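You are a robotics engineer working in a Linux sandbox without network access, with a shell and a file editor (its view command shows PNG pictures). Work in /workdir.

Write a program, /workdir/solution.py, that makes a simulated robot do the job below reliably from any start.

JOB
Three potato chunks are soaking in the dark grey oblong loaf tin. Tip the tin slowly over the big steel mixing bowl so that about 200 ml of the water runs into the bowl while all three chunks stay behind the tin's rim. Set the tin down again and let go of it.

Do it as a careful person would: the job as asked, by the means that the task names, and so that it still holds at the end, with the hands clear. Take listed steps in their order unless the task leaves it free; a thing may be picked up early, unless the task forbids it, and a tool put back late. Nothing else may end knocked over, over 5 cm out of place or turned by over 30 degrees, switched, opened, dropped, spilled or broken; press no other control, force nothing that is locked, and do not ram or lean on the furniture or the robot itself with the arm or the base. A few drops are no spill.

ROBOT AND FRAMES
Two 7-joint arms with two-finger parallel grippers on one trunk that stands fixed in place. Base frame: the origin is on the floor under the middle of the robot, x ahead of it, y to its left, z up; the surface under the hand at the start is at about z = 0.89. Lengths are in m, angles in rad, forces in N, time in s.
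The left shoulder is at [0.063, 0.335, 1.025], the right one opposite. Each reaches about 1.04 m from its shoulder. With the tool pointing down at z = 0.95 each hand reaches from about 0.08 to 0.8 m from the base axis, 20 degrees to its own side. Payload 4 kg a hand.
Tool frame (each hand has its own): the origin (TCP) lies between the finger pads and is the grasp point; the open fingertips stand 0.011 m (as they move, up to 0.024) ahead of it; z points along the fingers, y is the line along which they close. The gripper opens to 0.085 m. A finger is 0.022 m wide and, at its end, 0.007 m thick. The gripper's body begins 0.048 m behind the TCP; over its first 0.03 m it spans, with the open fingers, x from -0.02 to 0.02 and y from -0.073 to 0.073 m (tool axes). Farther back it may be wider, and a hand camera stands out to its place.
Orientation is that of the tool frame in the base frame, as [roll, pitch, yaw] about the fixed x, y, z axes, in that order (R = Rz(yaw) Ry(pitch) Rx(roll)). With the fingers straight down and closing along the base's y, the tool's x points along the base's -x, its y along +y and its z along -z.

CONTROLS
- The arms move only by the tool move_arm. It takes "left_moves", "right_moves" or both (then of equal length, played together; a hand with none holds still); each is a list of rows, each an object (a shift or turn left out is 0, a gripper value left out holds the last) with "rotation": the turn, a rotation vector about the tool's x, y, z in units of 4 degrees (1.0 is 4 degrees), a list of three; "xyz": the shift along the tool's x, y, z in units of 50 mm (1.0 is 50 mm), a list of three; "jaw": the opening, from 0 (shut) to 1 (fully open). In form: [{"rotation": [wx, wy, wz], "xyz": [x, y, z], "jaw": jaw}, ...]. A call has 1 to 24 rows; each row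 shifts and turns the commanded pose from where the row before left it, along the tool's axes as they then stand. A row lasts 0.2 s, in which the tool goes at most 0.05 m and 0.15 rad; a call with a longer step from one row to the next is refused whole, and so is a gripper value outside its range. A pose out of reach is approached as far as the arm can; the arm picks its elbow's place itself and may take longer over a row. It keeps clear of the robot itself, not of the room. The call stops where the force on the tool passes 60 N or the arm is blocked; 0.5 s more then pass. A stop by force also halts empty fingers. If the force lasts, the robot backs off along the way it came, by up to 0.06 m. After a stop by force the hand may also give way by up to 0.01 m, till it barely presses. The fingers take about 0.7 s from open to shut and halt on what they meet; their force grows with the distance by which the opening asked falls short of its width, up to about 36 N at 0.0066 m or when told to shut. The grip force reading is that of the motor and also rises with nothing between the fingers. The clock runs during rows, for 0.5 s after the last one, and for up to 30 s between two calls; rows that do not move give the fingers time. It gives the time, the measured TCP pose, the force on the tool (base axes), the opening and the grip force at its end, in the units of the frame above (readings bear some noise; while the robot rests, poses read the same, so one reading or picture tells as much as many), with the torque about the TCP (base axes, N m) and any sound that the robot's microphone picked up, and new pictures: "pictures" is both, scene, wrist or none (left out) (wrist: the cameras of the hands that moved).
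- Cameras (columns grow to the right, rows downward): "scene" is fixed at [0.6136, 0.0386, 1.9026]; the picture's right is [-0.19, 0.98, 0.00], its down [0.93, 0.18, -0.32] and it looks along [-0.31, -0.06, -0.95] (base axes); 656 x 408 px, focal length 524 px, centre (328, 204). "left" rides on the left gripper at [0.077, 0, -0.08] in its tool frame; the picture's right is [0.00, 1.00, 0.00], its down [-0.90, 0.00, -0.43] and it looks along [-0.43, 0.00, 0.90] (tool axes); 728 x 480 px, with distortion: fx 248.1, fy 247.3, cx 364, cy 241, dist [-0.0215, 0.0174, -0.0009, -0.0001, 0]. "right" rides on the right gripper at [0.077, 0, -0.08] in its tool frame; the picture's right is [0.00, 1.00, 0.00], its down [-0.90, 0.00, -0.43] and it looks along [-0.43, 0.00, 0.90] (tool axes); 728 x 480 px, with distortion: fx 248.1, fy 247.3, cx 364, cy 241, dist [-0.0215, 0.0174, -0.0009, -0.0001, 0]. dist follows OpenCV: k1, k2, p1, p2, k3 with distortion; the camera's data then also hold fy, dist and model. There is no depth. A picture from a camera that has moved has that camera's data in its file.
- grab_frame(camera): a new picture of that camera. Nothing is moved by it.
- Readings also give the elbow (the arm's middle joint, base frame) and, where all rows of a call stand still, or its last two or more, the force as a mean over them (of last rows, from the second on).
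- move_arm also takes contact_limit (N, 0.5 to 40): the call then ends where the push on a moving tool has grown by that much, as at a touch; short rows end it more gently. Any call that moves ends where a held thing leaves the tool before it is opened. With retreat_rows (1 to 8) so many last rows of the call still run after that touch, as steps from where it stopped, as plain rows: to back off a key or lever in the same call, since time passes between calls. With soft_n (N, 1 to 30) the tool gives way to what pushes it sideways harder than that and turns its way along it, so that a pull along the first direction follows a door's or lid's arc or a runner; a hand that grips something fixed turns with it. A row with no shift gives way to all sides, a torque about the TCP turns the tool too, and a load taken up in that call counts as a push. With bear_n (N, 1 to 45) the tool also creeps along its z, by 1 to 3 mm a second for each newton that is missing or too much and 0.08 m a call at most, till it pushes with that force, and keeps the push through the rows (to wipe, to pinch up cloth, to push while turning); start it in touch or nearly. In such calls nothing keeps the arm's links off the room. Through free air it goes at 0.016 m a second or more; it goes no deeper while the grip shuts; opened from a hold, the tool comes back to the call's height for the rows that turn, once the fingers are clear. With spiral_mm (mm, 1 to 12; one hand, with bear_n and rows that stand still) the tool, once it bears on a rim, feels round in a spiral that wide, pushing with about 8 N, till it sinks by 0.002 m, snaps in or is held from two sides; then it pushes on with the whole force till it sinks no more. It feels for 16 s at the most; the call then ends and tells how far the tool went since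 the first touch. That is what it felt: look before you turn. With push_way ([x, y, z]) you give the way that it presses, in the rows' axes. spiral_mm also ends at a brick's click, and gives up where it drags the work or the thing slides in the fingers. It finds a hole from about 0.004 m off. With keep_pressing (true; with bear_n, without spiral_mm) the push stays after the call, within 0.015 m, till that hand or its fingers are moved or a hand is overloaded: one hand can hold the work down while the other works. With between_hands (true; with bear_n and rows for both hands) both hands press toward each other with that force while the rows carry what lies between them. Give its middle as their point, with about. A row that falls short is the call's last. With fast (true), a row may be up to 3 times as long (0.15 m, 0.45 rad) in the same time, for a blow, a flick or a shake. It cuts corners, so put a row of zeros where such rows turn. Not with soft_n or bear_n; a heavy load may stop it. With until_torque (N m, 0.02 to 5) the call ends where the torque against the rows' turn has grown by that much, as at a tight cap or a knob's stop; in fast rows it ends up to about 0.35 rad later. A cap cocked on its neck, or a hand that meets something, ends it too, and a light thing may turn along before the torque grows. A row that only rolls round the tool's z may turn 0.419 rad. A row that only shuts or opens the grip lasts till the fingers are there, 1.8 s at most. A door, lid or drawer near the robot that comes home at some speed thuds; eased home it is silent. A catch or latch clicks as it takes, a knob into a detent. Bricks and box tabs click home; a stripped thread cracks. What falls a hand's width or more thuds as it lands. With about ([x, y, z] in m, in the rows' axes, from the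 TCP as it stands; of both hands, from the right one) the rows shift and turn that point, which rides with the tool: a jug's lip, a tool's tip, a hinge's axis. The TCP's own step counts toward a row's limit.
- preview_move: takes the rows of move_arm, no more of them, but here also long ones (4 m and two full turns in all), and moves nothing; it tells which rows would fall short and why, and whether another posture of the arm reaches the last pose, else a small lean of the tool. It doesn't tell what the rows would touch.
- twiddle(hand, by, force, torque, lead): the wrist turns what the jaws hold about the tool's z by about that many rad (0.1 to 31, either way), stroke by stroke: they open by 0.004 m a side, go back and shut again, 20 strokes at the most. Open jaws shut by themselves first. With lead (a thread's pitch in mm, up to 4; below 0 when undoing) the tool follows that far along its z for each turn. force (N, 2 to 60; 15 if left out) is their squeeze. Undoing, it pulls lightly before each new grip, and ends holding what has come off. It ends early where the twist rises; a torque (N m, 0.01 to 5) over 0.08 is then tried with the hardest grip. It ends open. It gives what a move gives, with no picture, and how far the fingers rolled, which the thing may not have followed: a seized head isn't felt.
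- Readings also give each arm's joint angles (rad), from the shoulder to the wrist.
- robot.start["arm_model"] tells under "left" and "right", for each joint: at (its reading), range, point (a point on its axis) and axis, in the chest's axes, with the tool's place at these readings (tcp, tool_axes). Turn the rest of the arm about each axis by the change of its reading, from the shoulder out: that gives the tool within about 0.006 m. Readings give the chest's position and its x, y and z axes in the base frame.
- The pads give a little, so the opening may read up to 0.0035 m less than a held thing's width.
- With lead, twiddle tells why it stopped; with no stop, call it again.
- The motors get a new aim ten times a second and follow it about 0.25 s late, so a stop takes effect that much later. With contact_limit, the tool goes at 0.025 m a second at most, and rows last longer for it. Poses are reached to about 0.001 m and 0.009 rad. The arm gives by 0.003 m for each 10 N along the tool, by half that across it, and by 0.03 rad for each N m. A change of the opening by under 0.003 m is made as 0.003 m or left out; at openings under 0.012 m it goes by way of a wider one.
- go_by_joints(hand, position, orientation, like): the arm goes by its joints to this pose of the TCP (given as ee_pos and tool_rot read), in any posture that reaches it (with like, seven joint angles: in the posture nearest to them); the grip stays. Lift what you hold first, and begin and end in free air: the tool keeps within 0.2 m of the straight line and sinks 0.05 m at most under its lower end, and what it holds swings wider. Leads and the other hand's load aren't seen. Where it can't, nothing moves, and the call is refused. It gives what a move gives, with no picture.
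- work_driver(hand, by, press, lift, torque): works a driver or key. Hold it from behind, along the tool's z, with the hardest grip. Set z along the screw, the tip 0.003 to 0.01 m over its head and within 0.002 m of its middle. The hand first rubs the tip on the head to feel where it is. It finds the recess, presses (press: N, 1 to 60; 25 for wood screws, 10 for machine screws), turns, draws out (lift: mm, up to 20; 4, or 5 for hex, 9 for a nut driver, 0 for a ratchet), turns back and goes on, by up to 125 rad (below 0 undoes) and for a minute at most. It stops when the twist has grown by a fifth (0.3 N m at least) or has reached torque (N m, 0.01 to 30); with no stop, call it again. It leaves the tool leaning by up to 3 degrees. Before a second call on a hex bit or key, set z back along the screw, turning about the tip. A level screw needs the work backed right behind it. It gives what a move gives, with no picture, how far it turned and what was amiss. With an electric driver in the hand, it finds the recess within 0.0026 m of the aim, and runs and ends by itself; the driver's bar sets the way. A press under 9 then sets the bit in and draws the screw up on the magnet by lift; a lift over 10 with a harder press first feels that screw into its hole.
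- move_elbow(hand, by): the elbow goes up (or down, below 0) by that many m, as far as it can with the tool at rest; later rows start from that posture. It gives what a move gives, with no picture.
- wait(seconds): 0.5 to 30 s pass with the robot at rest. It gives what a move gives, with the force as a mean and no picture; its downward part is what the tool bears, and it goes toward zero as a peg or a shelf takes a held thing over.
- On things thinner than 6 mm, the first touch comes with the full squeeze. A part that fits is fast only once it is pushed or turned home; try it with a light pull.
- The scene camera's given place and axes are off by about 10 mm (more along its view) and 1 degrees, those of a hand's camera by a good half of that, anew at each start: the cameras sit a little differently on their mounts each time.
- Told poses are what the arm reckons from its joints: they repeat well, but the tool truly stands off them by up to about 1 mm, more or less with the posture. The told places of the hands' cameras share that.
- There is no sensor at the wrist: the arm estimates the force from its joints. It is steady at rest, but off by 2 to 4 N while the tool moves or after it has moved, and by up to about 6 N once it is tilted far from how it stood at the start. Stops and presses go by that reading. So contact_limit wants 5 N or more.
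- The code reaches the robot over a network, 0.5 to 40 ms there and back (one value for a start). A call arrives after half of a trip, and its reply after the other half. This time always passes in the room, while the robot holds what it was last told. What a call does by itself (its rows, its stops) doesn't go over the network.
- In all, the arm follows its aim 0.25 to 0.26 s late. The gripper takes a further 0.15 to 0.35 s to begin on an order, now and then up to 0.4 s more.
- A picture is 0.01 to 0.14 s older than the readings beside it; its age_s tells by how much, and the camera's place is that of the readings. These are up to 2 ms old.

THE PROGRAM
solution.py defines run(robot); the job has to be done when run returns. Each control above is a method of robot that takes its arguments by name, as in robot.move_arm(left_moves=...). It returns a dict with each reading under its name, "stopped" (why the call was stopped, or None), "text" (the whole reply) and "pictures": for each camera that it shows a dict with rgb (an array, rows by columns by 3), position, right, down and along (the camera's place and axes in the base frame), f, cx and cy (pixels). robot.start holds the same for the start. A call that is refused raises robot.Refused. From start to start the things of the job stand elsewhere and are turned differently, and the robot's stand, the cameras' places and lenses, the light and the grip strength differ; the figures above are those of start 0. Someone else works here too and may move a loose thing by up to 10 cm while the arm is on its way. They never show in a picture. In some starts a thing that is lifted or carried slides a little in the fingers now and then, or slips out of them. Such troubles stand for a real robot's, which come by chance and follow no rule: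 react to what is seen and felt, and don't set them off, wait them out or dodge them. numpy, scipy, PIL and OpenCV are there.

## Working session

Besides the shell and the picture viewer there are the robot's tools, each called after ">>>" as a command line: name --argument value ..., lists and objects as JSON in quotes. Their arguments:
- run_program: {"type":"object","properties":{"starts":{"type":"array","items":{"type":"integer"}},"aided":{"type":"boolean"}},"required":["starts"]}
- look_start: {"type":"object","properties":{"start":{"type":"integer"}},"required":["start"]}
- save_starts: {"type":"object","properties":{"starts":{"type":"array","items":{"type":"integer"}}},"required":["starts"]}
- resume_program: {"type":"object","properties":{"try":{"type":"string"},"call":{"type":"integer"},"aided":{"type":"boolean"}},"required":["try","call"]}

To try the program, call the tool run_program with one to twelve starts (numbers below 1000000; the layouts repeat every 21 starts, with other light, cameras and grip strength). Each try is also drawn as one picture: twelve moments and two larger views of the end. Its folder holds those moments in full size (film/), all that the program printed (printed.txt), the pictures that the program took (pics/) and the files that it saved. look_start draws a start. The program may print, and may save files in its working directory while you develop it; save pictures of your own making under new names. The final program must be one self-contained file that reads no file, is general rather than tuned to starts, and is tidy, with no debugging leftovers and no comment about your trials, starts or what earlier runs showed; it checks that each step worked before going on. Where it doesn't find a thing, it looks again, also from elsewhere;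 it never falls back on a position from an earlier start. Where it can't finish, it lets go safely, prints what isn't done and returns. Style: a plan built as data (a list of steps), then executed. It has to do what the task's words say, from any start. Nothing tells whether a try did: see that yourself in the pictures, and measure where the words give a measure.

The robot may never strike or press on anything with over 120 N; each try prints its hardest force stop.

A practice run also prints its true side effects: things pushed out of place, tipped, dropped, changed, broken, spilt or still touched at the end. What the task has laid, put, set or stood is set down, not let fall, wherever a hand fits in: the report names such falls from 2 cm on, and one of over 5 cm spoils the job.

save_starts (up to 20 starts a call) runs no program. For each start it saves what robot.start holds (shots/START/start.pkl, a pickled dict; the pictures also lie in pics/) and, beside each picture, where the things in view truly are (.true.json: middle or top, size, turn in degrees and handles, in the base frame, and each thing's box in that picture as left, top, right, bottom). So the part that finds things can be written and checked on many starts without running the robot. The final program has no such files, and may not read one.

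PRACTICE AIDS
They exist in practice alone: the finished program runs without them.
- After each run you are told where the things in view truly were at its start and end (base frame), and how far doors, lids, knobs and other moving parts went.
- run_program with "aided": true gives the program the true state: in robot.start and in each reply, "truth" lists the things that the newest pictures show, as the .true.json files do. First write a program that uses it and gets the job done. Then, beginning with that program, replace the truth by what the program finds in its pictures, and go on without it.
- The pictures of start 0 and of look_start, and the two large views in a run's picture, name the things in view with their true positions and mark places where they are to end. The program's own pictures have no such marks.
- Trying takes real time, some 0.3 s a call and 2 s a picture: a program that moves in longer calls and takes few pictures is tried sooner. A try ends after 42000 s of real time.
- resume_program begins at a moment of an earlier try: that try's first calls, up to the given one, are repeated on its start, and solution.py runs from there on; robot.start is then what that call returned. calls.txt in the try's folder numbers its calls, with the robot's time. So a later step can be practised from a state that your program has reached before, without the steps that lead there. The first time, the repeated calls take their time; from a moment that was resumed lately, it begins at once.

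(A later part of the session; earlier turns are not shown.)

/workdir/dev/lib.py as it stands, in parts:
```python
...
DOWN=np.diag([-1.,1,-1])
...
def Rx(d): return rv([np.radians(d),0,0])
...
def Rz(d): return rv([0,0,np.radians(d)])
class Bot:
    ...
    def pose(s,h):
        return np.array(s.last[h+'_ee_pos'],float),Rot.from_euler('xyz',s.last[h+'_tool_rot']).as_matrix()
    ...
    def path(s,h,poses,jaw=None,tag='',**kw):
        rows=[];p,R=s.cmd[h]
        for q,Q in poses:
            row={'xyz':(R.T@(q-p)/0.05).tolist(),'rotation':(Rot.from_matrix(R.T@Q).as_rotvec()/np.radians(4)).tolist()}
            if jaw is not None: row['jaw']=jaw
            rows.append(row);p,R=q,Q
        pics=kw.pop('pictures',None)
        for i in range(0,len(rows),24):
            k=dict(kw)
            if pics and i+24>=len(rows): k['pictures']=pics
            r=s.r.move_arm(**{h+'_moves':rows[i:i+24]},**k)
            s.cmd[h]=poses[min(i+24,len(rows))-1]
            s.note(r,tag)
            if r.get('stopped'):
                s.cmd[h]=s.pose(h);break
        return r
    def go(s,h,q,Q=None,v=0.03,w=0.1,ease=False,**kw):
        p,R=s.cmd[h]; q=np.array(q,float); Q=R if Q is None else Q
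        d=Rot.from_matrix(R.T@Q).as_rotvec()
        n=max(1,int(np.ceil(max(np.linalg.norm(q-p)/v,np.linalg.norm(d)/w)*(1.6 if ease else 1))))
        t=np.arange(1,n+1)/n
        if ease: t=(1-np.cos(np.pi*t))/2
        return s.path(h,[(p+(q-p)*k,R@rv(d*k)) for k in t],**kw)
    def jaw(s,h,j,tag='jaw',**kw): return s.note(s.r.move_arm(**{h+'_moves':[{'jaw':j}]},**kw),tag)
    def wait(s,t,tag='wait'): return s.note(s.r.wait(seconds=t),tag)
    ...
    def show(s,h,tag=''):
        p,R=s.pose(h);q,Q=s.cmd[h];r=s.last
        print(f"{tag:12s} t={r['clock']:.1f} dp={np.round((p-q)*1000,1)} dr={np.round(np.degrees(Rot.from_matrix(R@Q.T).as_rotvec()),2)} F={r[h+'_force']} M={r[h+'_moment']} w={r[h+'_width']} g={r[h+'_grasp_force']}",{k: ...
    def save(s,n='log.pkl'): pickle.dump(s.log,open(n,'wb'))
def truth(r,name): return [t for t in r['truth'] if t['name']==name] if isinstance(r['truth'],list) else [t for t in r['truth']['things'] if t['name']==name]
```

View /workdir/dev/m.png

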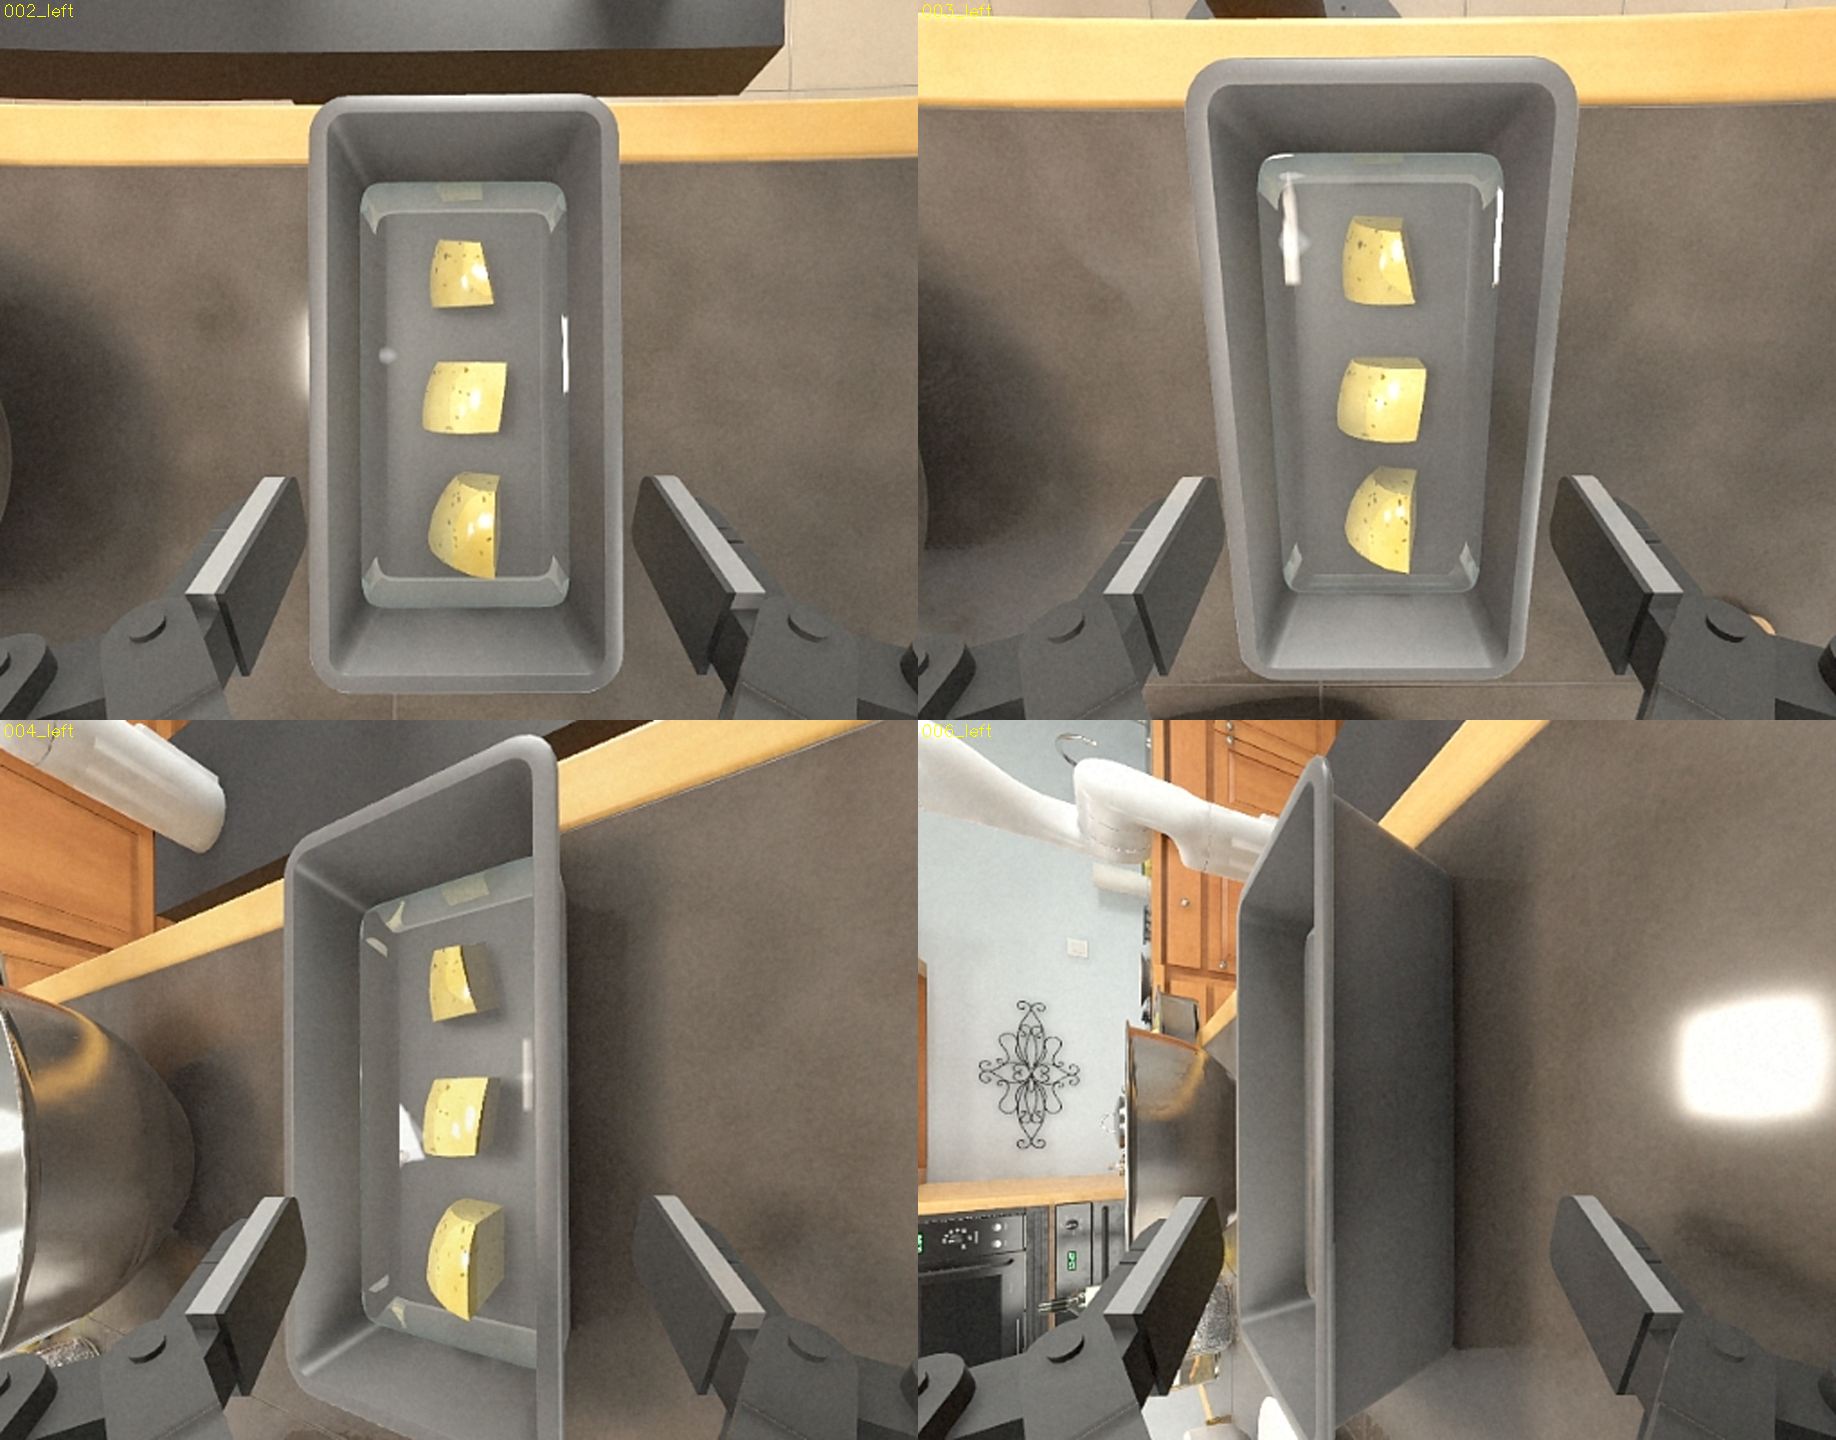

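```bash
cd /workdir; cat > dev/vis.py <<'E'
import numpy as np, cv2, json, pickle
from scipy.spatial.transform import Rotation as Rot
from scipy.ndimage import map_coordinates, gaussian_filter
from scipy.optimize import least_squares
np.set_printoptions(precision=4,suppress=True,linewidth=200)
def rv(v): return Rot.from_rotvec(v).as_matrix()
def load(path):
    p=json.load(open(path+'.json')); p={k:(np.array(v) if isinstance(v,list) else v) for k,v in p.items()}
    p['rgb']=cv2.imread(path+'.png')[:,:,::-1].copy(); return p
def camR(p):
    R=np.column_stack([p['right'],p['down'],p['along']]); u,_,vt=np.linalg.svd(R); return u@vt
def pix(p,c):
    x,y=c[...,0]/c[...,2],c[...,1]/c[...,2]
    if 'dist' in p:
        k1,k2,p1,p2,k3=p['dist']; r2=x*x+y*y; g=1+r2*(k1+r2*(k2+r2*k3))
        x,y=x*g+2*p1*x*y+p2*(r2+2*x*x),y*g+p1*(r2+2*y*y)+2*p2*x*y
    return np.stack([p['cx']+p['f']*x,p['cy']+p.get('fy',p['f'])*y],-1)
def proj(p,X,off=np.zeros(6)):
    c=(X-p['position'])@camR(p)
    return pix(p,(c-off[:3])@rv(off[3:]))
def rrect(a,b,r,z,step=0.004):
    P=[];N=[]
    for sx,sy,a0 in[(1,1,0),(-1,1,90),(-1,-1,180),(1,-1,270)]:
        t=np.radians(a0+np.array([15,45,75])); n=np.c_[np.cos(t),np.sin(t)]
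        P+=list(np.array([sx*(a-r),sy*(b-r)])+r*n);N+=list(n)
    for s in(1,-1):
        for u in np.linspace(-1,1,50): P.append([u*(a-r),s*b]);N.append([0,s])
        for u in np.linspace(-1,1,24): P.append([s*a,u*(b-r)]);N.append([s,0])
    P=np.array(P);N=np.array(N)
    return np.c_[P,np.full(len(P),z)],np.c_[N,np.zeros(len(P))]
def rectify(p,z,c,half,res,off=np.zeros(6)):
    xs=np.arange(-half[0],half[0],res);ys=np.arange(-half[1],half[1],res)
    X=np.stack(np.broadcast_arrays(c[0]+xs[:,None],c[1]+ys[None],z),-1)
    uv=proj(p,X,off).astype(np.float32)
    return cv2.remap(p['rgb'],uv[...,0],uv[...,1],cv2.INTER_CUBIC)
E
cat > dev/g1.py <<'E'
import sys; sys.path.insert(0,'dev')
from vis import *
ims=[]
for n,box in[('002',(270,60,380,170)),('002',(370,300,480,410)),('004',(350,20,460,130)),('006',(260,300,440,410))]:
    p=load(f'runs/002_start2/pics/{n}_left')
    im=p['rgb'][box[1]:box[3],box[0]:box[2],::-1]
    im=np.clip((im.astype(float)-50)*2,0,255).astype(np.uint8)
    ims.append(cv2.resize(im,None,fx=4,fy=4,interpolation=cv2.INTER_CUBIC))
cv2.imwrite('dev/m.png',np.hstack(ims))
p=load('runs/002_start2/pics/002_left'); print(p['position'],p['along'])
g=p['rgb'].astype(float)
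print('col profile'); 
pr=g[:,345:352].mean(1)
for r in list(range(68,86))+list(range(117,142))+list(range(336,362))+list(range(390,410)): print(r,pr[r].round(0),end='; ')
print();pr=g[255:275].mean(0)
for r in list(range(278,328))+list(range(405,460)): print(r,pr[r].round(0),end='; ')
E
python3 dev/g1.py
```

```text
[0.4802 0.1705 1.1449] [-0.0006 -0.0016 -1.    ]
col profile
68 [47. 33. 17.]; 69 [46. 32. 16.]; 70 [47. 33. 20.]; 71 [38. 25. 16.]; 72 [58. 49. 42.]; 73 [240. 235. 229.]; 74 [236. 236. 228.]; 75 [222. 221. 213.]; 76 [206. 204. 196.]; 77 [190. 187. 179.]; 78 [174. 171. 164.]; 79 [164. 161. 154.]; 80 [153. 150. 143.]; 81 [145. 141. 134.]; 82 [106. 104.  96.]; 83 [91. 87. 81.]; 84 [91. 89. 83.]; 85 [90. 88. 81.]; 117 [63. 60. 54.]; 118 [59. 57. 51.]; 119 [58. 57. 51.]; 120 [59. 59. 53.]; 121 [94. 96. 90.]; 122 [110. 114. 108.]; 123 [111. 116. 109.]; 124 [113. 119. 111.]; 125 [117. 121. 113.]; 126 [121. 125. 117.]; 127 [123. 125. 116.]; 128 [124. 125. 117.]; 129 [126. 127. 120.]; 130 [129. 129. 121.]; 131 [131. 130. 121.]; 132 [133. 133. 123.]; 133 [136. 138. 127.]; 134 [135. 136. 125.]; 135 [135. 134. 125.]; 136 [147. 145. 135.]; 137 [157. 155. 145.]; 138 [126. 124. 114.]; 139 [114. 111. 102.]; 140 [117. 115. 106.]; 141 [116. 113. 106.]; 336 [92. 89. 84.]; 337 [93. 90. 83.]; 338 [92. 90. 83.]; 339 [89. 86. 79.]; 340 [101. 100.  91.]; 341 [140. 139. 129.]; 342 [145. 143. 133.]; 343 [120. 118. 109.]; 344 [120. 120. 112.]; 345 [119. 119. 111.]; 346 [120. 119. 111.]; 347 [119. 117. 110.]; 348 [117. 116. 110.]; 349 [117. 118. 112.]; 350 [115. 116. 110.]; 351 [115. 117. 110.]; 352 [112. 114. 108.]; 353 [108. 112. 105.]; 354 [108. 112. 105.]; 355 [107. 111. 104.]; 356 [105. 108. 102.]; 357 [ 99. 101.  96.]; 358 [86. 86. 82.]; 359 [88. 87. 82.]; 360 [89. 88. 84.]; 361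 [90. 89. 85.]; 390 [133. 132. 124.]; 391 [134. 132. 125.]; 392 [135. 132. 125.]; 393 [137. 134. 127.]; 394 [145. 142. 135.]; 395 [129. 126. 119.]; 396 [114. 110. 103.]; 397 [115. 110. 105.]; 398 [114. 110. 104.]; 399 [112. 107. 101.]; 400 [112. 108. 102.]; 401 [110. 106. 101.]; 402 [107. 104.  98.]; 403 [109. 106. 100.]; 404 [119. 114. 107.]; 405 [119. 109.  99.]; 406 [105.  92.  79.]; 407 [104.  91.  76.]; 408 [105.  92.  77.]; 409 [105.  92.  78.]; 
278 [107.  93.  80.]; 279 [105.  91.  79.]; 280 [103.  90.  78.]; 281 [108.  99.  88.]; 282 [130. 122. 113.]; 283 [137. 130. 122.]; 284 [143. 136. 128.]; 285 [147. 141. 133.]; 286 [152. 146. 138.]; 287 [158. 152. 143.]; 288 [160. 153. 144.]; 289 [162. 155. 146.]; 290 [167. 160. 151.]; 291 [144. 138. 129.]; 292 [103.  98.  90.]; 293 [102.  99.  90.]; 294 [102.  98.  90.]; 295 [101.  97.  90.]; 296 [100.  96.  88.]; 297 [98. 94. 86.]; 298 [98. 93. 85.]; 299 [96. 92. 83.]; 300 [93. 90. 81.]; 301 [92. 88. 79.]; 302 [92. 88. 78.]; 303 [90. 86. 76.]; 304 [88. 83. 74.]; 305 [86. 82. 73.]; 306 [84. 80. 70.]; 307 [82. 77. 68.]; 308 [79. 76. 67.]; 309 [75. 72. 64.]; 310 [92. 90. 83.]; 311 [95. 94. 88.]; 312 [95. 94. 88.]; 313 [95. 94. 88.]; 314 [94. 92. 86.]; 315 [94. 92. 85.]; 316 [93. 90. 84.]; 317 [93. 89. 83.]; 318 [91. 88. 82.]; 319 [90. 87. 81.]; 320 [90. 86. 80.]; 321 [90. 87. 81.]; 322 [89. 86. 79.]; 323 [90. 87. 81.]; 324 [92. 89. 81.]; 325 [101.  98.  91.]; 326 [109. 106.  98.]; 327 [111. 109. 101.]; 405 [110. 107. 100.]; 406 [111. 108. 101.]; 407 [110. 107. 100.]; 408 [109. 106.  99.]; 409 [109. 106.  99.]; 410 [110. 106. 100.]; 411 [121. 118. 112.]; 412 [110. 108. 102.]; 413 [106. 103.  97.]; 414 [104. 101.  95.]; 415 [98. 96. 89.]; 416 [97. 94. 87.]; 417 [95. 92. 85.]; 418 [94. 92. 85.]; 419 [96. 94. 87.]; 420 [96. 94.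 88.]; 421 [96. 94. 87.]; 422 [95. 93. 87.]; 423 [91. 90. 84.]; 424 [90. 89. 83.]; 425 [88. 86. 80.]; 426 [76. 73. 66.]; 427 [78. 73. 66.]; 428 [79. 73. 66.]; 429 [79. 74. 67.]; 430 [79. 74. 66.]; 431 [78. 73. 66.]; 432 [81. 75. 68.]; 433 [82. 75. 68.]; 434 [83. 76. 68.]; 435 [84. 78. 70.]; 436 [83. 77. 70.]; 437 [84. 77. 71.]; 438 [86. 79. 73.]; 439 [86. 80. 73.]; 440 [88. 82. 74.]; 441 [87. 81. 74.]; 442 [89. 82. 75.]; 443 [89. 83. 76.]; 444 [87. 81. 74.]; 445 [99. 94. 87.]; 446 [117. 113. 106.]; 447 [118. 114. 107.]; 448 [118. 114. 108.]; 449 [118. 115. 108.]; 450 [121. 118. 111.]; 451 [123. 120. 113.]; 452 [126. 123. 117.]; 453 [129. 127. 121.]; 454 [133. 130. 123.]; 455 [126. 120. 112.]; 456 [86. 78. 68.]; 457 [92. 82. 71.]; 458 [95. 84. 72.]; 459 [97. 85. 73.]; 
```

View /workdir/dev/m.png

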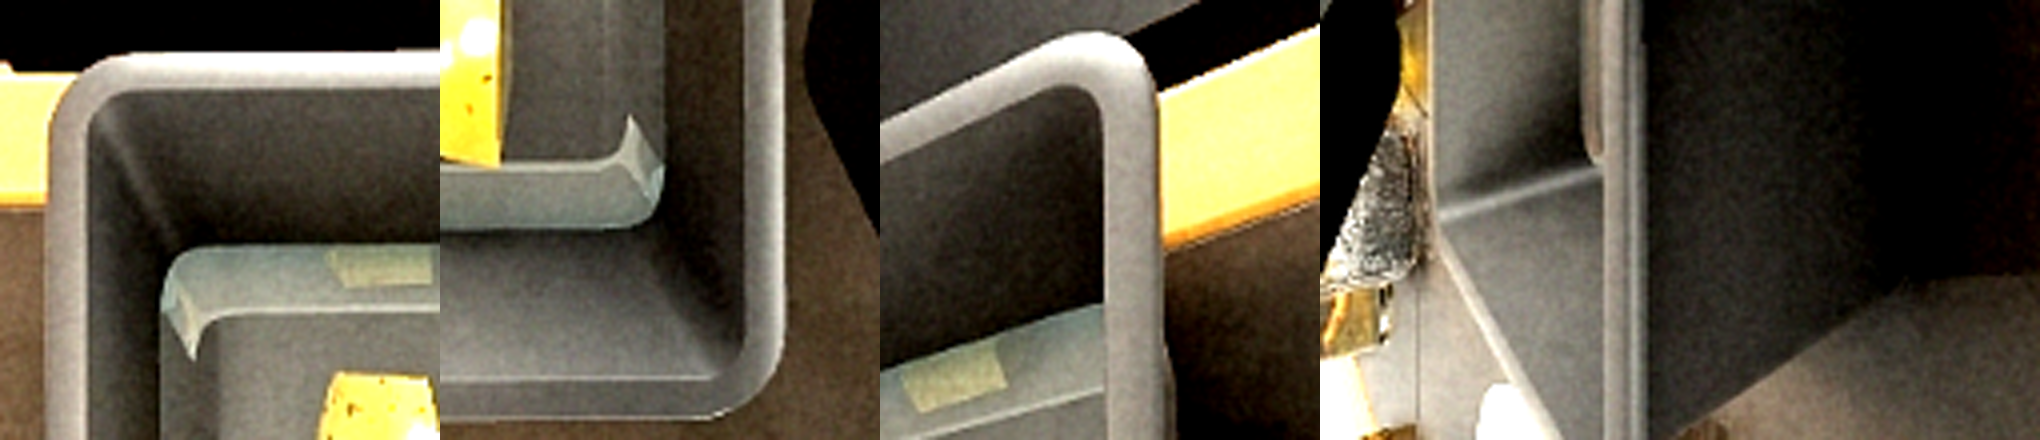

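```bash
cd /workdir; cat > dev/g2.py <<'E'
import sys; sys.path.insert(0,'dev')
from vis import *
ps=[load(f'runs/002_start2/pics/{n}_left') for n in['000','002','003','004','007','009']]
C=np.array([0.48,0.17,0.89])
def curves(x):
    return [rrect(x[6],x[7],0.016,x[13]),rrect(x[8],x[9],0.009,0.07),rrect(x[10],x[11],0.011,x[12])]
x=np.r_[np.zeros(6),0.125,0.065,0.118,0.058,0.111,0.054,0.022,0.069]
x[:3]=[0,0.0,0]
pol=[0,1,-1]
for it,W in enumerate([7,5,4,3,2,2]):
    obs=[]
    for p in ps:
        g=gaussian_filter(np.log(p['rgb'].astype(float).mean(2)+10),0.7)
        for k,(P,N) in enumerate(curves(x)):
            if it<2 and k!=1: continue
            u=proj(p,P+C,x[:6]);T=np.cross(N,[0,0,1]);t=proj(p,P+C+T*1e-3,x[:6])-u;n0=proj(p,P+C+N*1e-3,x[:6])-u
            n=np.c_[t[:,1],-t[:,0]];n/=np.linalg.norm(n,axis=1)[:,None];n*=np.sign((n*n0).sum(1))[:,None]
            s=np.arange(-W,W+.01,0.25)
            q=u[:,None]+s[None,:,None]*n[:,None]
            pr=map_coordinates(g,[q[...,1],q[...,0]],order=3,mode='nearest');d=np.gradient(pr,axis=1)*4
            d=np.abs(d) if pol[k]==0 else d*pol[k]
            j=d.argmax(1);ok=(j>0)&(j<len(s)-1)&(d.max(1)>0.03)
            obs.append((p,k,ok,u+s[j][:,None]*n,n))
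    def res(x,parts=False):
        cs=curves(x);r=[((proj(p,cs[k][0]+C,x[:6])-e)*n).sum(1)[ok] for p,k,ok,e,n in obs]
        return r if parts else np.r_[np.concatenate(r),x[:3]/0.01,x[3:6]/0.02,(x[6:]-x0[6:])/0.01]
    x0=x.copy();x=least_squares(res,x,loss='cauchy',f_scale=0.4,x_scale=0.001).x
    print(x*1000)
print([ (len(r),round(float(np.median(np.abs(r))),2)) for r in res(x,True)])
ims=[]
for p in ps[1:4]:
    im=cv2.resize(p['rgb'][:,:,::-1],None,fx=2,fy=2,interpolation=cv2.INTER_CUBIC)
    for P,N in curves(x):
        for u in proj(p,P+C,x[:6]): cv2.circle(im,tuple(np.round(u*2+.5).astype(int)),1,(0,0,255),-1)
    ims.append(im[40:860,490:990])
cv2.imwrite('dev/m.png',np.hstack(ims))
E
python3 dev/g2.py
```

```text
[ -2.6431   0.5613   3.0934   7.1435  -3.6226   4.3483 125.      65.     119.0341  56.4312 111.      54.      22.      69.    ]
[ -2.7504   0.5716   2.8671   7.0973  -3.1352   4.6559 125.      65.     119.1859  56.5044 111.      54.      22.      69.    ]
[ -2.6596  -0.4454   2.5003   2.5104  -3.5669   4.5536 126.9607  64.6072 119.3876  56.5993 111.0437  53.3362  22.8944  68.7455]
[ -2.6285  -0.5037   2.5716   2.5686  -3.7378   4.2988 127.2156  64.5547 119.3725  56.5694 111.0844  53.3254  22.9863  68.7313]
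[ -2.6334  -0.109    2.7538   4.1624  -3.716    4.2208 127.0899  64.5053 119.2538  56.5238 110.8826  53.2904  22.9211  68.7531]
[ -2.6194  -0.18     2.7655   3.9427  -3.7565   4.3223 127.1162  64.5012 119.2465  56.5317 110.8841  53.29    22.9132  68.72  ]
[(133, 0.25), (130, 0.24), (109, 0.5), (133, 0.24), (146, 0.23), (105, 0.24), (126, 0.28), (154, 0.49), (153, 0.5), (133, 0.26), (111, 0.24), (65, 0.25), (113, 0.26), (147, 0.24), (101, 0.25), (127, 0.26), (152, 0.23), (105, 0.5)]
```

```bash
cd /workdir; cat > dev/g2.py <<'E'
import sys; sys.path.insert(0,'dev')
from vis import *
ps=[load(f'runs/002_start2/pics/{n}_left') for n in['000','002','003','004','007','009']]
for p in ps: print(p['position'],p['along'],p['age_s'])
C=np.array([0.48,0.17,0.89])
def curves(x):
    return [rrect(x[6],x[7],0.016,x[13]),rrect(x[8],x[9],0.009,0.07),rrect(x[10],x[11],0.011,x[12])]
def pj(p,X,x):
    q=dict(p);q['f']=p['f']*(1+x[14]);q['fy']=p['fy']*(1+x[14]+x[15]);q['cx']=p['cx']+x[16]*250;q['cy']=p['cy']+x[17]*250;q['dist']=p['dist']+[x[18],x[19],0,0,0]
    return proj(q,X,x[:6])
x=np.r_[np.zeros(6),0.125,0.065,0.118,0.058,0.111,0.054,0.022,0.069,np.zeros(6)]
x[:3]=[-0.0026,0.0,0.0027]
pol=[0,1,-1]
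for it,W in enumerate([7,5,4,3,2,2]):
    obs=[]
    for p in ps:
        g=gaussian_filter(np.log(p['rgb'].astype(float).mean(2)+10),0.7)
        for k,(P,N) in enumerate(curves(x)):
            if it<2 and k!=1: continue
            u=pj(p,P+C,x);T=np.cross(N,[0,0,1]);t=pj(p,P+C+T*1e-3,x)-u;n0=pj(p,P+C+N*1e-3,x)-u
            n=np.c_[t[:,1],-t[:,0]];n/=np.linalg.norm(n,axis=1)[:,None];n*=np.sign((n*n0).sum(1))[:,None]
            s=np.arange(-W,W+.01,0.05)
            q=u[:,None]+s[None,:,None]*n[:,None]
            pr=map_coordinates(g,[q[...,1],q[...,0]],order=3,mode='nearest');d=np.gradient(pr,axis=1)*20
            d=np.abs(d) if pol[k]==0 else d*pol[k]
            j=d.argmax(1);ok=(j>0)&(j<len(s)-1)&(d.max(1)>0.03)
            obs.append((p,k,ok,u+s[j][:,None]*n,n))
    def res(x,parts=False):
        cs=curves(x);r=[((pj(p,cs[k][0]+C,x)-e)*n).sum(1)[ok] for p,k,ok,e,n in obs]
        return r if parts else np.r_[np.concatenate(r),x[:3]/0.01,x[3:6]/0.02,(x[6:14]-x0[6:14])/0.01,x[14:]/(0.05 if it>1 else 1e-4)]
    x0=x.copy();x=least_squares(res,x,loss='cauchy',f_scale=0.4,x_scale=0.001).x
    print(x*1000)
print([ (len(r),round(float(np.median(np.abs(r))),2)) for r in res(x,True)])
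import itertools
for (p,k,ok,e,n),r in zip(obs,res(x,True)):
    R=np.full(len(ok),np.nan);R[ok]=r
    print(k,[np.round(np.nanmedian(R[a:b]),2).item() if np.isfinite(R[a:b]).any() else None for a,b in[(0,12),(12,37),(37,62),(62,86),(86,111),(111,136),(136,160)]])
E
python3 dev/g2.py
```

```text
[0.2534 0.1802 1.3061] [ 0.429   0.002  -0.9033] 0.036
[0.4802 0.1705 1.1449] [-0.0006 -0.0016 -1.    ] 0.032
[0.4195 0.1715 1.1248] [ 0.2675 -0.0003 -0.9636] 0.05
[0.4801 0.2806 1.0959] [ 0.0005 -0.5015 -0.8651] 0.035
[0.4798 0.1769 1.1718] [ 0.0012 -0.0297 -0.9995] 0.05
[0.4795 0.1603 1.1641] [ 0.0043  0.0314 -0.9995] 0.049
[ -2.734    0.6172   2.8773   7.2758  -3.2577   4.4624 125.      65.     119.1613  56.4899 111.      54.      22.      69.       0.0013   0.0015   0.0013   0.0012  -0.0017  -0.0014]
[ -2.7498   0.6165   2.8345   7.2482  -3.1772   4.4949 125.      65.     119.1968  56.5073 111.      54.      22.      69.       0.0013   0.0014   0.0013   0.001   -0.0015  -0.0011]
[ -2.7197  -2.3546   3.5643   7.0102   0.16     4.4077 127.2381  64.3739 119.813   56.4392 112.7774  53.1725  22.8919  68.9511   1.0885  -5.2742   3.5721 -15.6594 -27.4873  39.1538]
[ -2.6724  -2.2401   3.7169   7.7677  -0.5325   4.2887 127.7417  64.328  120.1758  56.4327 113.3133  53.1662  22.9015  69.0468   0.186   -8.7719   3.0389 -15.8181 -25.2029  36.4946]
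[ -2.6734  -2.1745   3.5991   7.579   -0.0683   4.276  127.925   64.3621 120.3411  56.4458 113.5792  53.1869  22.8649  69.0095   0.2697 -10.2122   3.5229 -15.1562 -23.2485  34.8519]
[ -2.6706  -2.1788   3.6239   7.5431   0.0381   4.2808 127.9523  64.3687 120.361   56.4508 113.6152  53.1947  22.8815  69.0152   0.001  -10.2254   3.6429 -15.0697 -22.7515  33.8444]
[(160, 0.23), (117, 0.16), (149, 0.55), (136, 0.3), (146, 0.14), (129, 0.25), (140, 0.35), (150, 0.45), (125, 0.54), (130, 0.2), (111, 0.2), (61, 0.15), (117, 0.25), (147, 0.25), (129, 0.3), (129, 0.25), (152, 0.17), (129, 0.4)]
0 [0.25, -0.25, -0.3, 0.11, 0.05, -0.3, 0.47]
1 [0.6, -0.15, -0.2, None, -0.06, -0.16, 1.37]
2 [-0.68, 0.65, 0.85, 0.52, 0.32, 0.35, -0.15]
0 [0.5, 0.15, 0.25, -0.57, 0.16, -0.27, -0.1]
1 [0.2, 0.25, 0.15, 0.12, 0.05, -0.05, 0.09]
2 [-0.01, 0.06, 0.06, None, -0.34, -0.44, -0.23]
0 [0.99, 0.01, -0.1, 1.47, 1.27, 0.41, -0.08]
1 [0.29, -0.05, -0.25, -1.79, 1.16, 0.93, -0.17]
2 [1.1, -0.69, -0.69, 1.64, 0.26, 0.16, None]
0 [0.59, -0.4, 0.1, 0.12, -0.09, -0.22, -0.1]
1 [0.13, -0.1, 0.0, 1.01, -0.2, -0.25, 0.12]
2 [-1.48, 0.05, -0.0, 0.6, 0.61, 0.06, -1.86]
0 [0.15, -0.25, -0.15, -0.87, 0.0, 0.05, -1.59]
1 [-0.04, -0.2, -0.33, -0.13, -0.25, 0.02, -0.26]
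2 [0.36, 0.2, 0.45, None, -0.3, -0.3, 0.01]
0 [0.6, 0.25, 0.25, 0.38, -0.15, -0.1, 0.13]
1 [0.24, 0.2, 0.22, -0.38, 0.05, 0.0, 0.19]
2 [0.51, -0.4, -0.4, None, 0.45, 0.35, 0.16]
```

```bash
cd /workdir; cat > dev/g2.py <<'E'
import sys; sys.path.insert(0,'dev')
from vis import *
ps=[load(f'runs/002_start2/pics/{n}_left') for n in['000','002','003','004','007','009']]
C=np.array([0.48,0.17,0.89])
def curves(x):
    return [rrect(x[6],x[7],0.016,x[13]),rrect(x[8],x[9],0.009,0.07),rrect(x[10],x[11],0.011,x[12])]
def pj(i,X,x):
    p=ps[i];q=dict(p);q['f']=p['f']*(1+x[14]);q['fy']=p['fy']*(1+x[14]+x[15]);q['cx']=p['cx']+x[16]*250;q['cy']=p['cy']+x[17]*250;q['dist']=p['dist']+[x[18],x[19],0,0,0]
    return proj(q,X,x[:6]+x[20+6*i:26+6*i])
for intr in(1e-4,0.03):
  x=np.r_[np.zeros(6),0.125,0.065,0.118,0.058,0.111,0.054,0.022,0.069,np.zeros(6+36)]
  x[:3]=[-0.0026,0.0,0.0027]
  pol=[0,1,-1]
  for it,W in enumerate([7,5,4,3,2,2]):
    obs=[]
    for i,p in enumerate(ps):
        g=gaussian_filter(p['rgb'].astype(float).mean(2),0.7)
        for k,(P,N) in enumerate(curves(x)):
            if it<2 and k!=1: continue
            u=pj(i,P+C,x);T=np.cross(N,[0,0,1]);t=pj(i,P+C+T*1e-3,x)-u;n0=pj(i,P+C+N*1e-3,x)-u
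            n=np.c_[t[:,1],-t[:,0]];n/=np.linalg.norm(n,axis=1)[:,None];n*=np.sign((n*n0).sum(1))[:,None]
            s=np.arange(-W,W+.01,0.05)
            q=u[:,None]+s[None,:,None]*n[:,None]
            pr=map_coordinates(g,[q[...,1],q[...,0]],order=3,mode='nearest');d=np.gradient(pr,axis=1)*20
            d=np.abs(d) if pol[k]==0 else d*pol[k]
            j=d.argmax(1);ok=(j>0)&(j<len(s)-1)&(d.max(1)>3)
            obs.append((i,k,ok,u+s[j][:,None]*n,n))
    def res(x,parts=False):
        cs=curves(x);r=[((pj(p,cs[k][0]+C,x)-e)*n).sum(1)[ok] for p,k,ok,e,n in obs]
        return r if parts else np.r_[np.concatenate(r),x[:3]/0.01,x[3:6]/0.02,(x[6:14]-x0[6:14])/0.01,x[14:20]/(intr if it>1 else 1e-4),x[20:]/np.tile([.002,.002,.002,.008,.008,.008],6)]
    x0=x.copy();x=least_squares(res,x,loss='cauchy',f_scale=0.4,x_scale=0.001).x
  print(x[:20]*1000);print(x[20:].reshape(-1,6)*1000)
  print([ (len(r),round(float(np.median(np.abs(r))),2)) for r in res(x,True)])
for (p,k,ok,e,n),r in zip(obs,res(x,True)):
    R=np.full(len(ok),np.nan);R[ok]=r
    print(k,[np.round(np.nanmedian(R[a:b]),2).item() if np.isfinite(R[a:b]).any() else None for a,b in[(0,12),(12,37),(37,62),(62,86),(86,111),(111,136),(136,160)]])
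E
python3 dev/g2.py
```

```text
[ -3.194    0.6846   4.1491   6.4122  -1.404    4.1275 126.0398  63.9442 118.2651  56.0911 109.8689  52.9951  22.9521  68.8124   0.0005   0.0011   0.      -0.002   -0.0032  -0.0023]
[[  0.2196  17.0526   0.4371  41.563   -2.0298   1.0144]
 [  0.2388  -0.0585   0.0904   1.1342   0.0392  -0.2536]
 [  0.0698   0.1315  -0.5938  -1.1466  -1.5056  -0.0594]
 [ -0.5182   0.2731  -0.2601   1.527    3.2909  -0.6055]
 [ -0.9036  -0.2574   0.5965  -1.6809   4.178    0.5384]
 [  3.1412  -0.0933  -0.1134   0.4719 -13.4396  -0.0279]]
[(152, 0.19), (152, 0.34), (102, 0.78), (137, 0.2), (148, 0.09), (105, 0.14), (136, 0.27), (130, 0.11), (153, 0.29), (133, 0.18), (116, 0.14), (80, 0.2), (124, 0.15), (151, 0.15), (108, 0.24), (128, 0.2), (152, 0.11), (104, 0.11)]
[  -3.8034   -8.2553    4.8568    8.1691   -2.433     3.7445  129.5408   56.1684  121.5055   49.2115  110.0248   45.1098   30.1678   68.6091  136.0967 -164.2475   -1.6221  -46.3781   -7.6654
    8.0861]
[[ -0.457   19.0738  -0.2652  73.1449  -0.9137   1.9094]
 [  0.8614   0.2677  -0.0426  -0.0012   1.6186  -0.4884]
 [  0.7227   3.6125  -0.502    9.3797  -0.4855   0.0598]
 [ -0.4804   2.7694   1.3087   0.3699 -15.3298  -1.4269]
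 [ -0.4643  -0.9322   0.66    -1.4559   6.2664   0.4223]
 [  3.629   -0.4081  -0.0287   0.3696  -9.3343   0.278 ]]
[(152, 0.21), (152, 0.44), (95, 0.4), (137, 0.2), (148, 0.06), (133, 0.1), (155, 0.2), (137, 0.1), (153, 0.16), (115, 0.2), (106, 0.17), (98, 0.18), (124, 0.15), (149, 0.2), (131, 0.15), (128, 0.2), (153, 0.11), (133, 0.14)]
0 [-0.11, -0.19, 0.45, 0.05, -0.09, 0.38, -0.28]
1 [-0.35, -0.14, 0.49, -0.64, -0.19, 0.43, 1.19]
2 [-0.32, 0.24, 0.93, None, 0.04, 0.61, None]
0 [0.02, -0.1, 0.0, 0.13, -0.03, -0.25, 0.11]
1 [-0.14, 0.01, -0.1, 0.01, 0.04, -0.11, 0.01]
2 [0.57, 0.05, 0.0, None, -0.0, -0.11, -0.05]
0 [0.53, 0.05, 0.15, 0.13, 0.05, -0.54, 0.07]
1 [-0.16, 0.06, -0.05, -0.42, 0.04, 0.14, 0.03]
2 [-0.08, -0.15, -0.2, 0.04, -0.19, -0.12, -0.03]
0 [0.17, -0.2, 0.17, -0.79, -0.09, -0.07, 0.6]
1 [-0.85, 0.06, -0.1, -0.5, 0.05, 0.16, 0.08]
2 [0.66, 0.1, -0.15, 0.12, 0.97, -0.04, 0.48]
0 [0.03, -0.09, 0.0, 1.18, 0.11, 0.08, -0.59]
1 [0.0, 0.01, -0.19, 0.12, -0.19, -0.05, 0.16]
2 [0.63, 0.12, 0.24, None, -0.0, -0.0, 0.19]
0 [0.37, 0.1, 0.1, 0.11, -0.2, -0.09, 0.19]
1 [-0.24, 0.0, 0.0, -0.32, 0.11, 0.1, -0.06]
2 [0.54, -0.11, -0.11, None, 0.14, 0.05, -0.16]
```

```bash
cd /workdir; python3 - <<'E'
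s=open('dev/lib.py').read()
s=s.replace("rows=[];p,R=s.cmd[h]","rows=[];p,R=s.pose(h)").replace("p,R=s.cmd[h]; q=np.array","p,R=s.pose(h); q=np.array").replace("Q=R if Q is None else Q","Q=s.cmd[h][1] if Q is None else Q")
open('dev/lib.py','w').write(s)
E
cat > dev/e2.py <<'E'
def run(robot):
    b=Bot(robot)
    t0=truth(robot.start,'loaf tin')[0]; tin=np.array(t0['centre'])
    h='left'
    b.go('right',b.cmd['right'][0]+[0,-0.15,0.05])
    P=tin+[0,0.06,0.22]
    b.go(h,P,Rz(60)@DOWN);b.show(h);print(b.last['left_joint angles'])
    b.go(h,P,Rz(120)@DOWN);b.go(h,P,Rz(180)@DOWN);b.show(h);print(b.last['left_joint angles'])
    F=Rz(180)@DOWN
    for lean,z in[(0,0.95),(10,0.95),(17,0.95),(8,0.938)]:
        r=b.go(h,P,F,jaw=0.45,pictures='wrist')
        t=truth(r,'loaf tin')[0];tin=np.array(t['centre']);print('== lean',lean,z,t)
        R=Rx(-lean)@F
        G=np.array([tin[0]-0.01,tin[1]+0.0605-(0.96-z)*np.tan(np.radians(lean)),z])
        b.go(h,G-R[:,2]*0.07,R); b.go(h,G,R,v=0.01);b.wait(0.5);b.show(h,'down')
        r=b.jaw(h,0);b.show(h,'shut');r=b.go(h,b.pose(h)[0],pictures='wrist');b.show(h,'shut');print(truth(r,'loaf tin'))
        G=b.pose(h)[0]
        b.go(h,G+[0,0,0.03],v=0.004,ease=True);b.wait(1);b.show(h,'up')
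        r=b.go(h,b.pose(h)[0],pictures='both');print(truth(r,'loaf tin'))
        b.go(h,G,v=0.004,ease=True);b.show(h,'set')
        b.jaw(h,0.45);b.go(h,G-R[:,2]*0.07,R)
    print(r['text'])
    b.save()
E
cat dev/lib.py dev/e2.py > solution.py
```

```text
(no output)
```

>>> run_program --starts '[2]' --aided true

```text
start 2: the program ran to its end; ended at 90 s after 52 calls; force stops 0; side effects: none; picture: runs/003_start2/film.png
truly, at the start (base frame, m): loaf tin middle [0.48, 0.17, 0.925], turned 180.0 degrees; steel mixing bowl middle [0.513, -0.146, 0.952], turned -98.0 degrees; potato chunk middle [0.416, 0.168, 0.907], turned -179.0 degrees; potato chunk middle [0.481, 0.168, 0.91], turned 179.0 degrees; potato chunk middle [0.546, 0.169, 0.909], turned 180.0 degrees; wire clasp middle [0.73, -0.237, 1.029], turned to 0.0 degrees (shut 0.0, open 150.0); rosemary sprig middle [0.496, -0.453, 0.966], turned 134.0 degrees; red onion slice middle [0.535, -0.416, 0.938], turned -153.0 degrees; green pepper strip middle [0.414, -0.468, 0.939], turned 178.0 degrees
truly, at the end (base frame, m): loaf tin middle [0.483, 0.184, 0.925], turned 180.0 degrees; steel mixing bowl middle [0.513, -0.146, 0.952], turned -98.0 degrees; potato chunk middle [0.483, 0.157, 0.91], turned -167.0 degrees; potato chunk middle [0.544, 0.155, 0.909], turned -174.0 degrees; cutlery drawer middle [0.527, 0.073, 0.721], slid to 0.0 (shut 0.0, open 0.4); wooden spoon middle [0.77, 0.41, 0.898], turned -172.0 degrees; square plate middle [0.8, 0.085, 0.903], turned -168.0 degrees; rosemary sprig middle [0.496, -0.453, 0.966], turned 134.0 degrees; rosemary sprig middle [0.371, -0.496, 0.958], turned 16.0 degrees; green pepper strip middle [0.414, -0.468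, 0.939], turned 178.0 degrees; orange pepper strip middle [0.461, -0.478, 0.948], turned 161.0 degrees; potato chunk middle [0.404, -0.487, 0.939], turned 109.0 degrees; rosemary sprig middle [0.372, -0.528, 0.965], turned -92.0 degrees; red pepper strip middle [0.431, -0.496, 0.945], turned -143.0 degrees; potato chunk middle [0.366, -0.496, 0.931], turned -56.0 degrees; potato chunk middle [0.461, -0.462, 0.931], turned -125.0 degrees
truly, parts that move: wire clasp turns from 0 (shut) to 150 (open) degrees: 0 at the start, 0 to 0 on the way, 0 at the end; cutlery drawer slides from 0 (shut) to 400 (open) mm: 0 at the start, 0 to 0 on the way, 0 at the end
  ] F=[-0.8, 1.7, 2.3] M=[-0.08, 0.08, 0.02] w=0.0099 g=24.9 {}
shut         t=58.1 dp=[0.1 0.  0. ] dr=[0.12 0.   0.  ] F=[-2.8, 2.4, 3.1] M=[0.08, 0.11, 0.0] w=0.0099 g=25.1 {}
[{'name': 'loaf tin', 'centre': [0.481, 0.177, 0.925], 'size': [0.25, 0.13, 0.07], 'yaw': -180.0, 'tilt': 0, 'foot_top_z': [0.89, 0.96]}]
up           t=62.8 dp=[ 0.3  0.4 -0.4] dr=[-0.11  0.    0.  ] F=[-1.6, 0.2, -9.6] M=[0.53, -0.08, 0.17] w=0.0099 g=24.9 {}
[{'name': 'loaf tin', 'centre': [0.481, 0.18, 0.949], 'size': [0.25, 0.13, 0.07], 'yaw': 180.0, 'tilt': 5, 'foot_top_z': [0.908, 0.99]}]
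set          t=66.4 dp=[1.1 1.3 3.3] dr=[-1.2  -0.52  0.11] F=[-0.7, 2.9, -1.3] M=[-0.06, 0.14, 0.1] w=0.0104 g=24.4 {}
== lean 8 0.938 {'name': 'loaf tin', 'centre': [0.482, 0.181, 0.925], 'size': [0.25, 0.13, 0.07], 'yaw': 180.0, 'tilt': 0, 'foot_top_z': [0.89, 0.96]}
down         t=76.2 dp=[-0.1 -0.  -0.2] dr=[-0.11 -0.4  -0.17] F=[-1.8, -0.6, 2.4] M=[0.14, -0.21, 0.05] w=0.0387 g=0.1 {}
shut         t=77.5 dp=[ 0.  -1.1 -0.7] dr=[-0.8  -0.29 -0.17] F=[0.1, -2.7, 1.1] M=[-0.2, -0.11, 0.15] w=0.0083 g=22.5 {}
shut         t=78.2 dp=[-0.1 -0.1  0.1] dr=[-0.74 -0.29 -0.  ] F=[0.2, -2.8, 1.0] M=[-0.36, -0.24, -0.06] w=0.0083 g=22.5 {}
[{'name': 'loaf tin', 'centre': [0.482, 0.182, 0.925], 'size': [0.25, 0.13, 0.07], 'yaw': 180.0, 'tilt': 0, 'foot_top_z': [0.89, 0.96]}]
up           t=82.8 dp=[ 0.2  0.8 -0.5] dr=[1.6  0.58 0.28] F=[-0.5, -0.8, -10.4] M=[0.7, 0.16, -0.01] w=0.0077 g=24.5 {}
[{'name': 'loaf tin', 'centre': [0.483, 0.186, 0.945], 'size': [0.25, 0.13, 0.07], 'yaw': -180.0, 'tilt': 9, 'foot_top_z': [0.9, 0.991]}]
set          t=86.5 dp=[0.9 0.8 4. ] dr=[-1.72 -0.17 -0.29] F=[-0.1, 2.2, 0.7] M=[-0.06, 0.13, 0.01] w=0.0083 g=23.1 {}
clock: 83.5
left_ee_pos: [0.4723, 0.238, 0.9672]
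left_tool_rot: [3.005, -0.003, 0.004]
left_force: [-1.7, 0.1, -10.6]
left_moment: [0.47, -0.08, 0.05]
left_width: 0.0077
left_grasp_force: 24.6
left_joint angles: [0.449, 0.344, 0.443, 1.745, -0.316, 1.098, 0.115]
left_elbow: [0.192, 0.2731, 1.42]
right_ee_pos: [0.3524, -0.2808, 1.2755]
right_tool_rot: [-3.141, 0.0, 3.14]
right_force: [0.9, -0.2, 1.4]
right_moment: [0.19, 0.2, -0.11]
right_width: 0.0851
right_grasp_force: 0.1
right_joint angles: [0.271, 0.033, 0.115, 1.079, -0.005, 2.032, 2.985]
right_elbow: [0.075, -0.3309, 1.445]
left joints allow a turn about the tool's z of: [3.142, -4.014]
chest position: [0.0002, 0.0001, 1.0248]
chest axes: [[1.0, 0.0, -0.0001], [0.0, 1.0, 0.0], [0.0001, 0.0, 1.0]]
```

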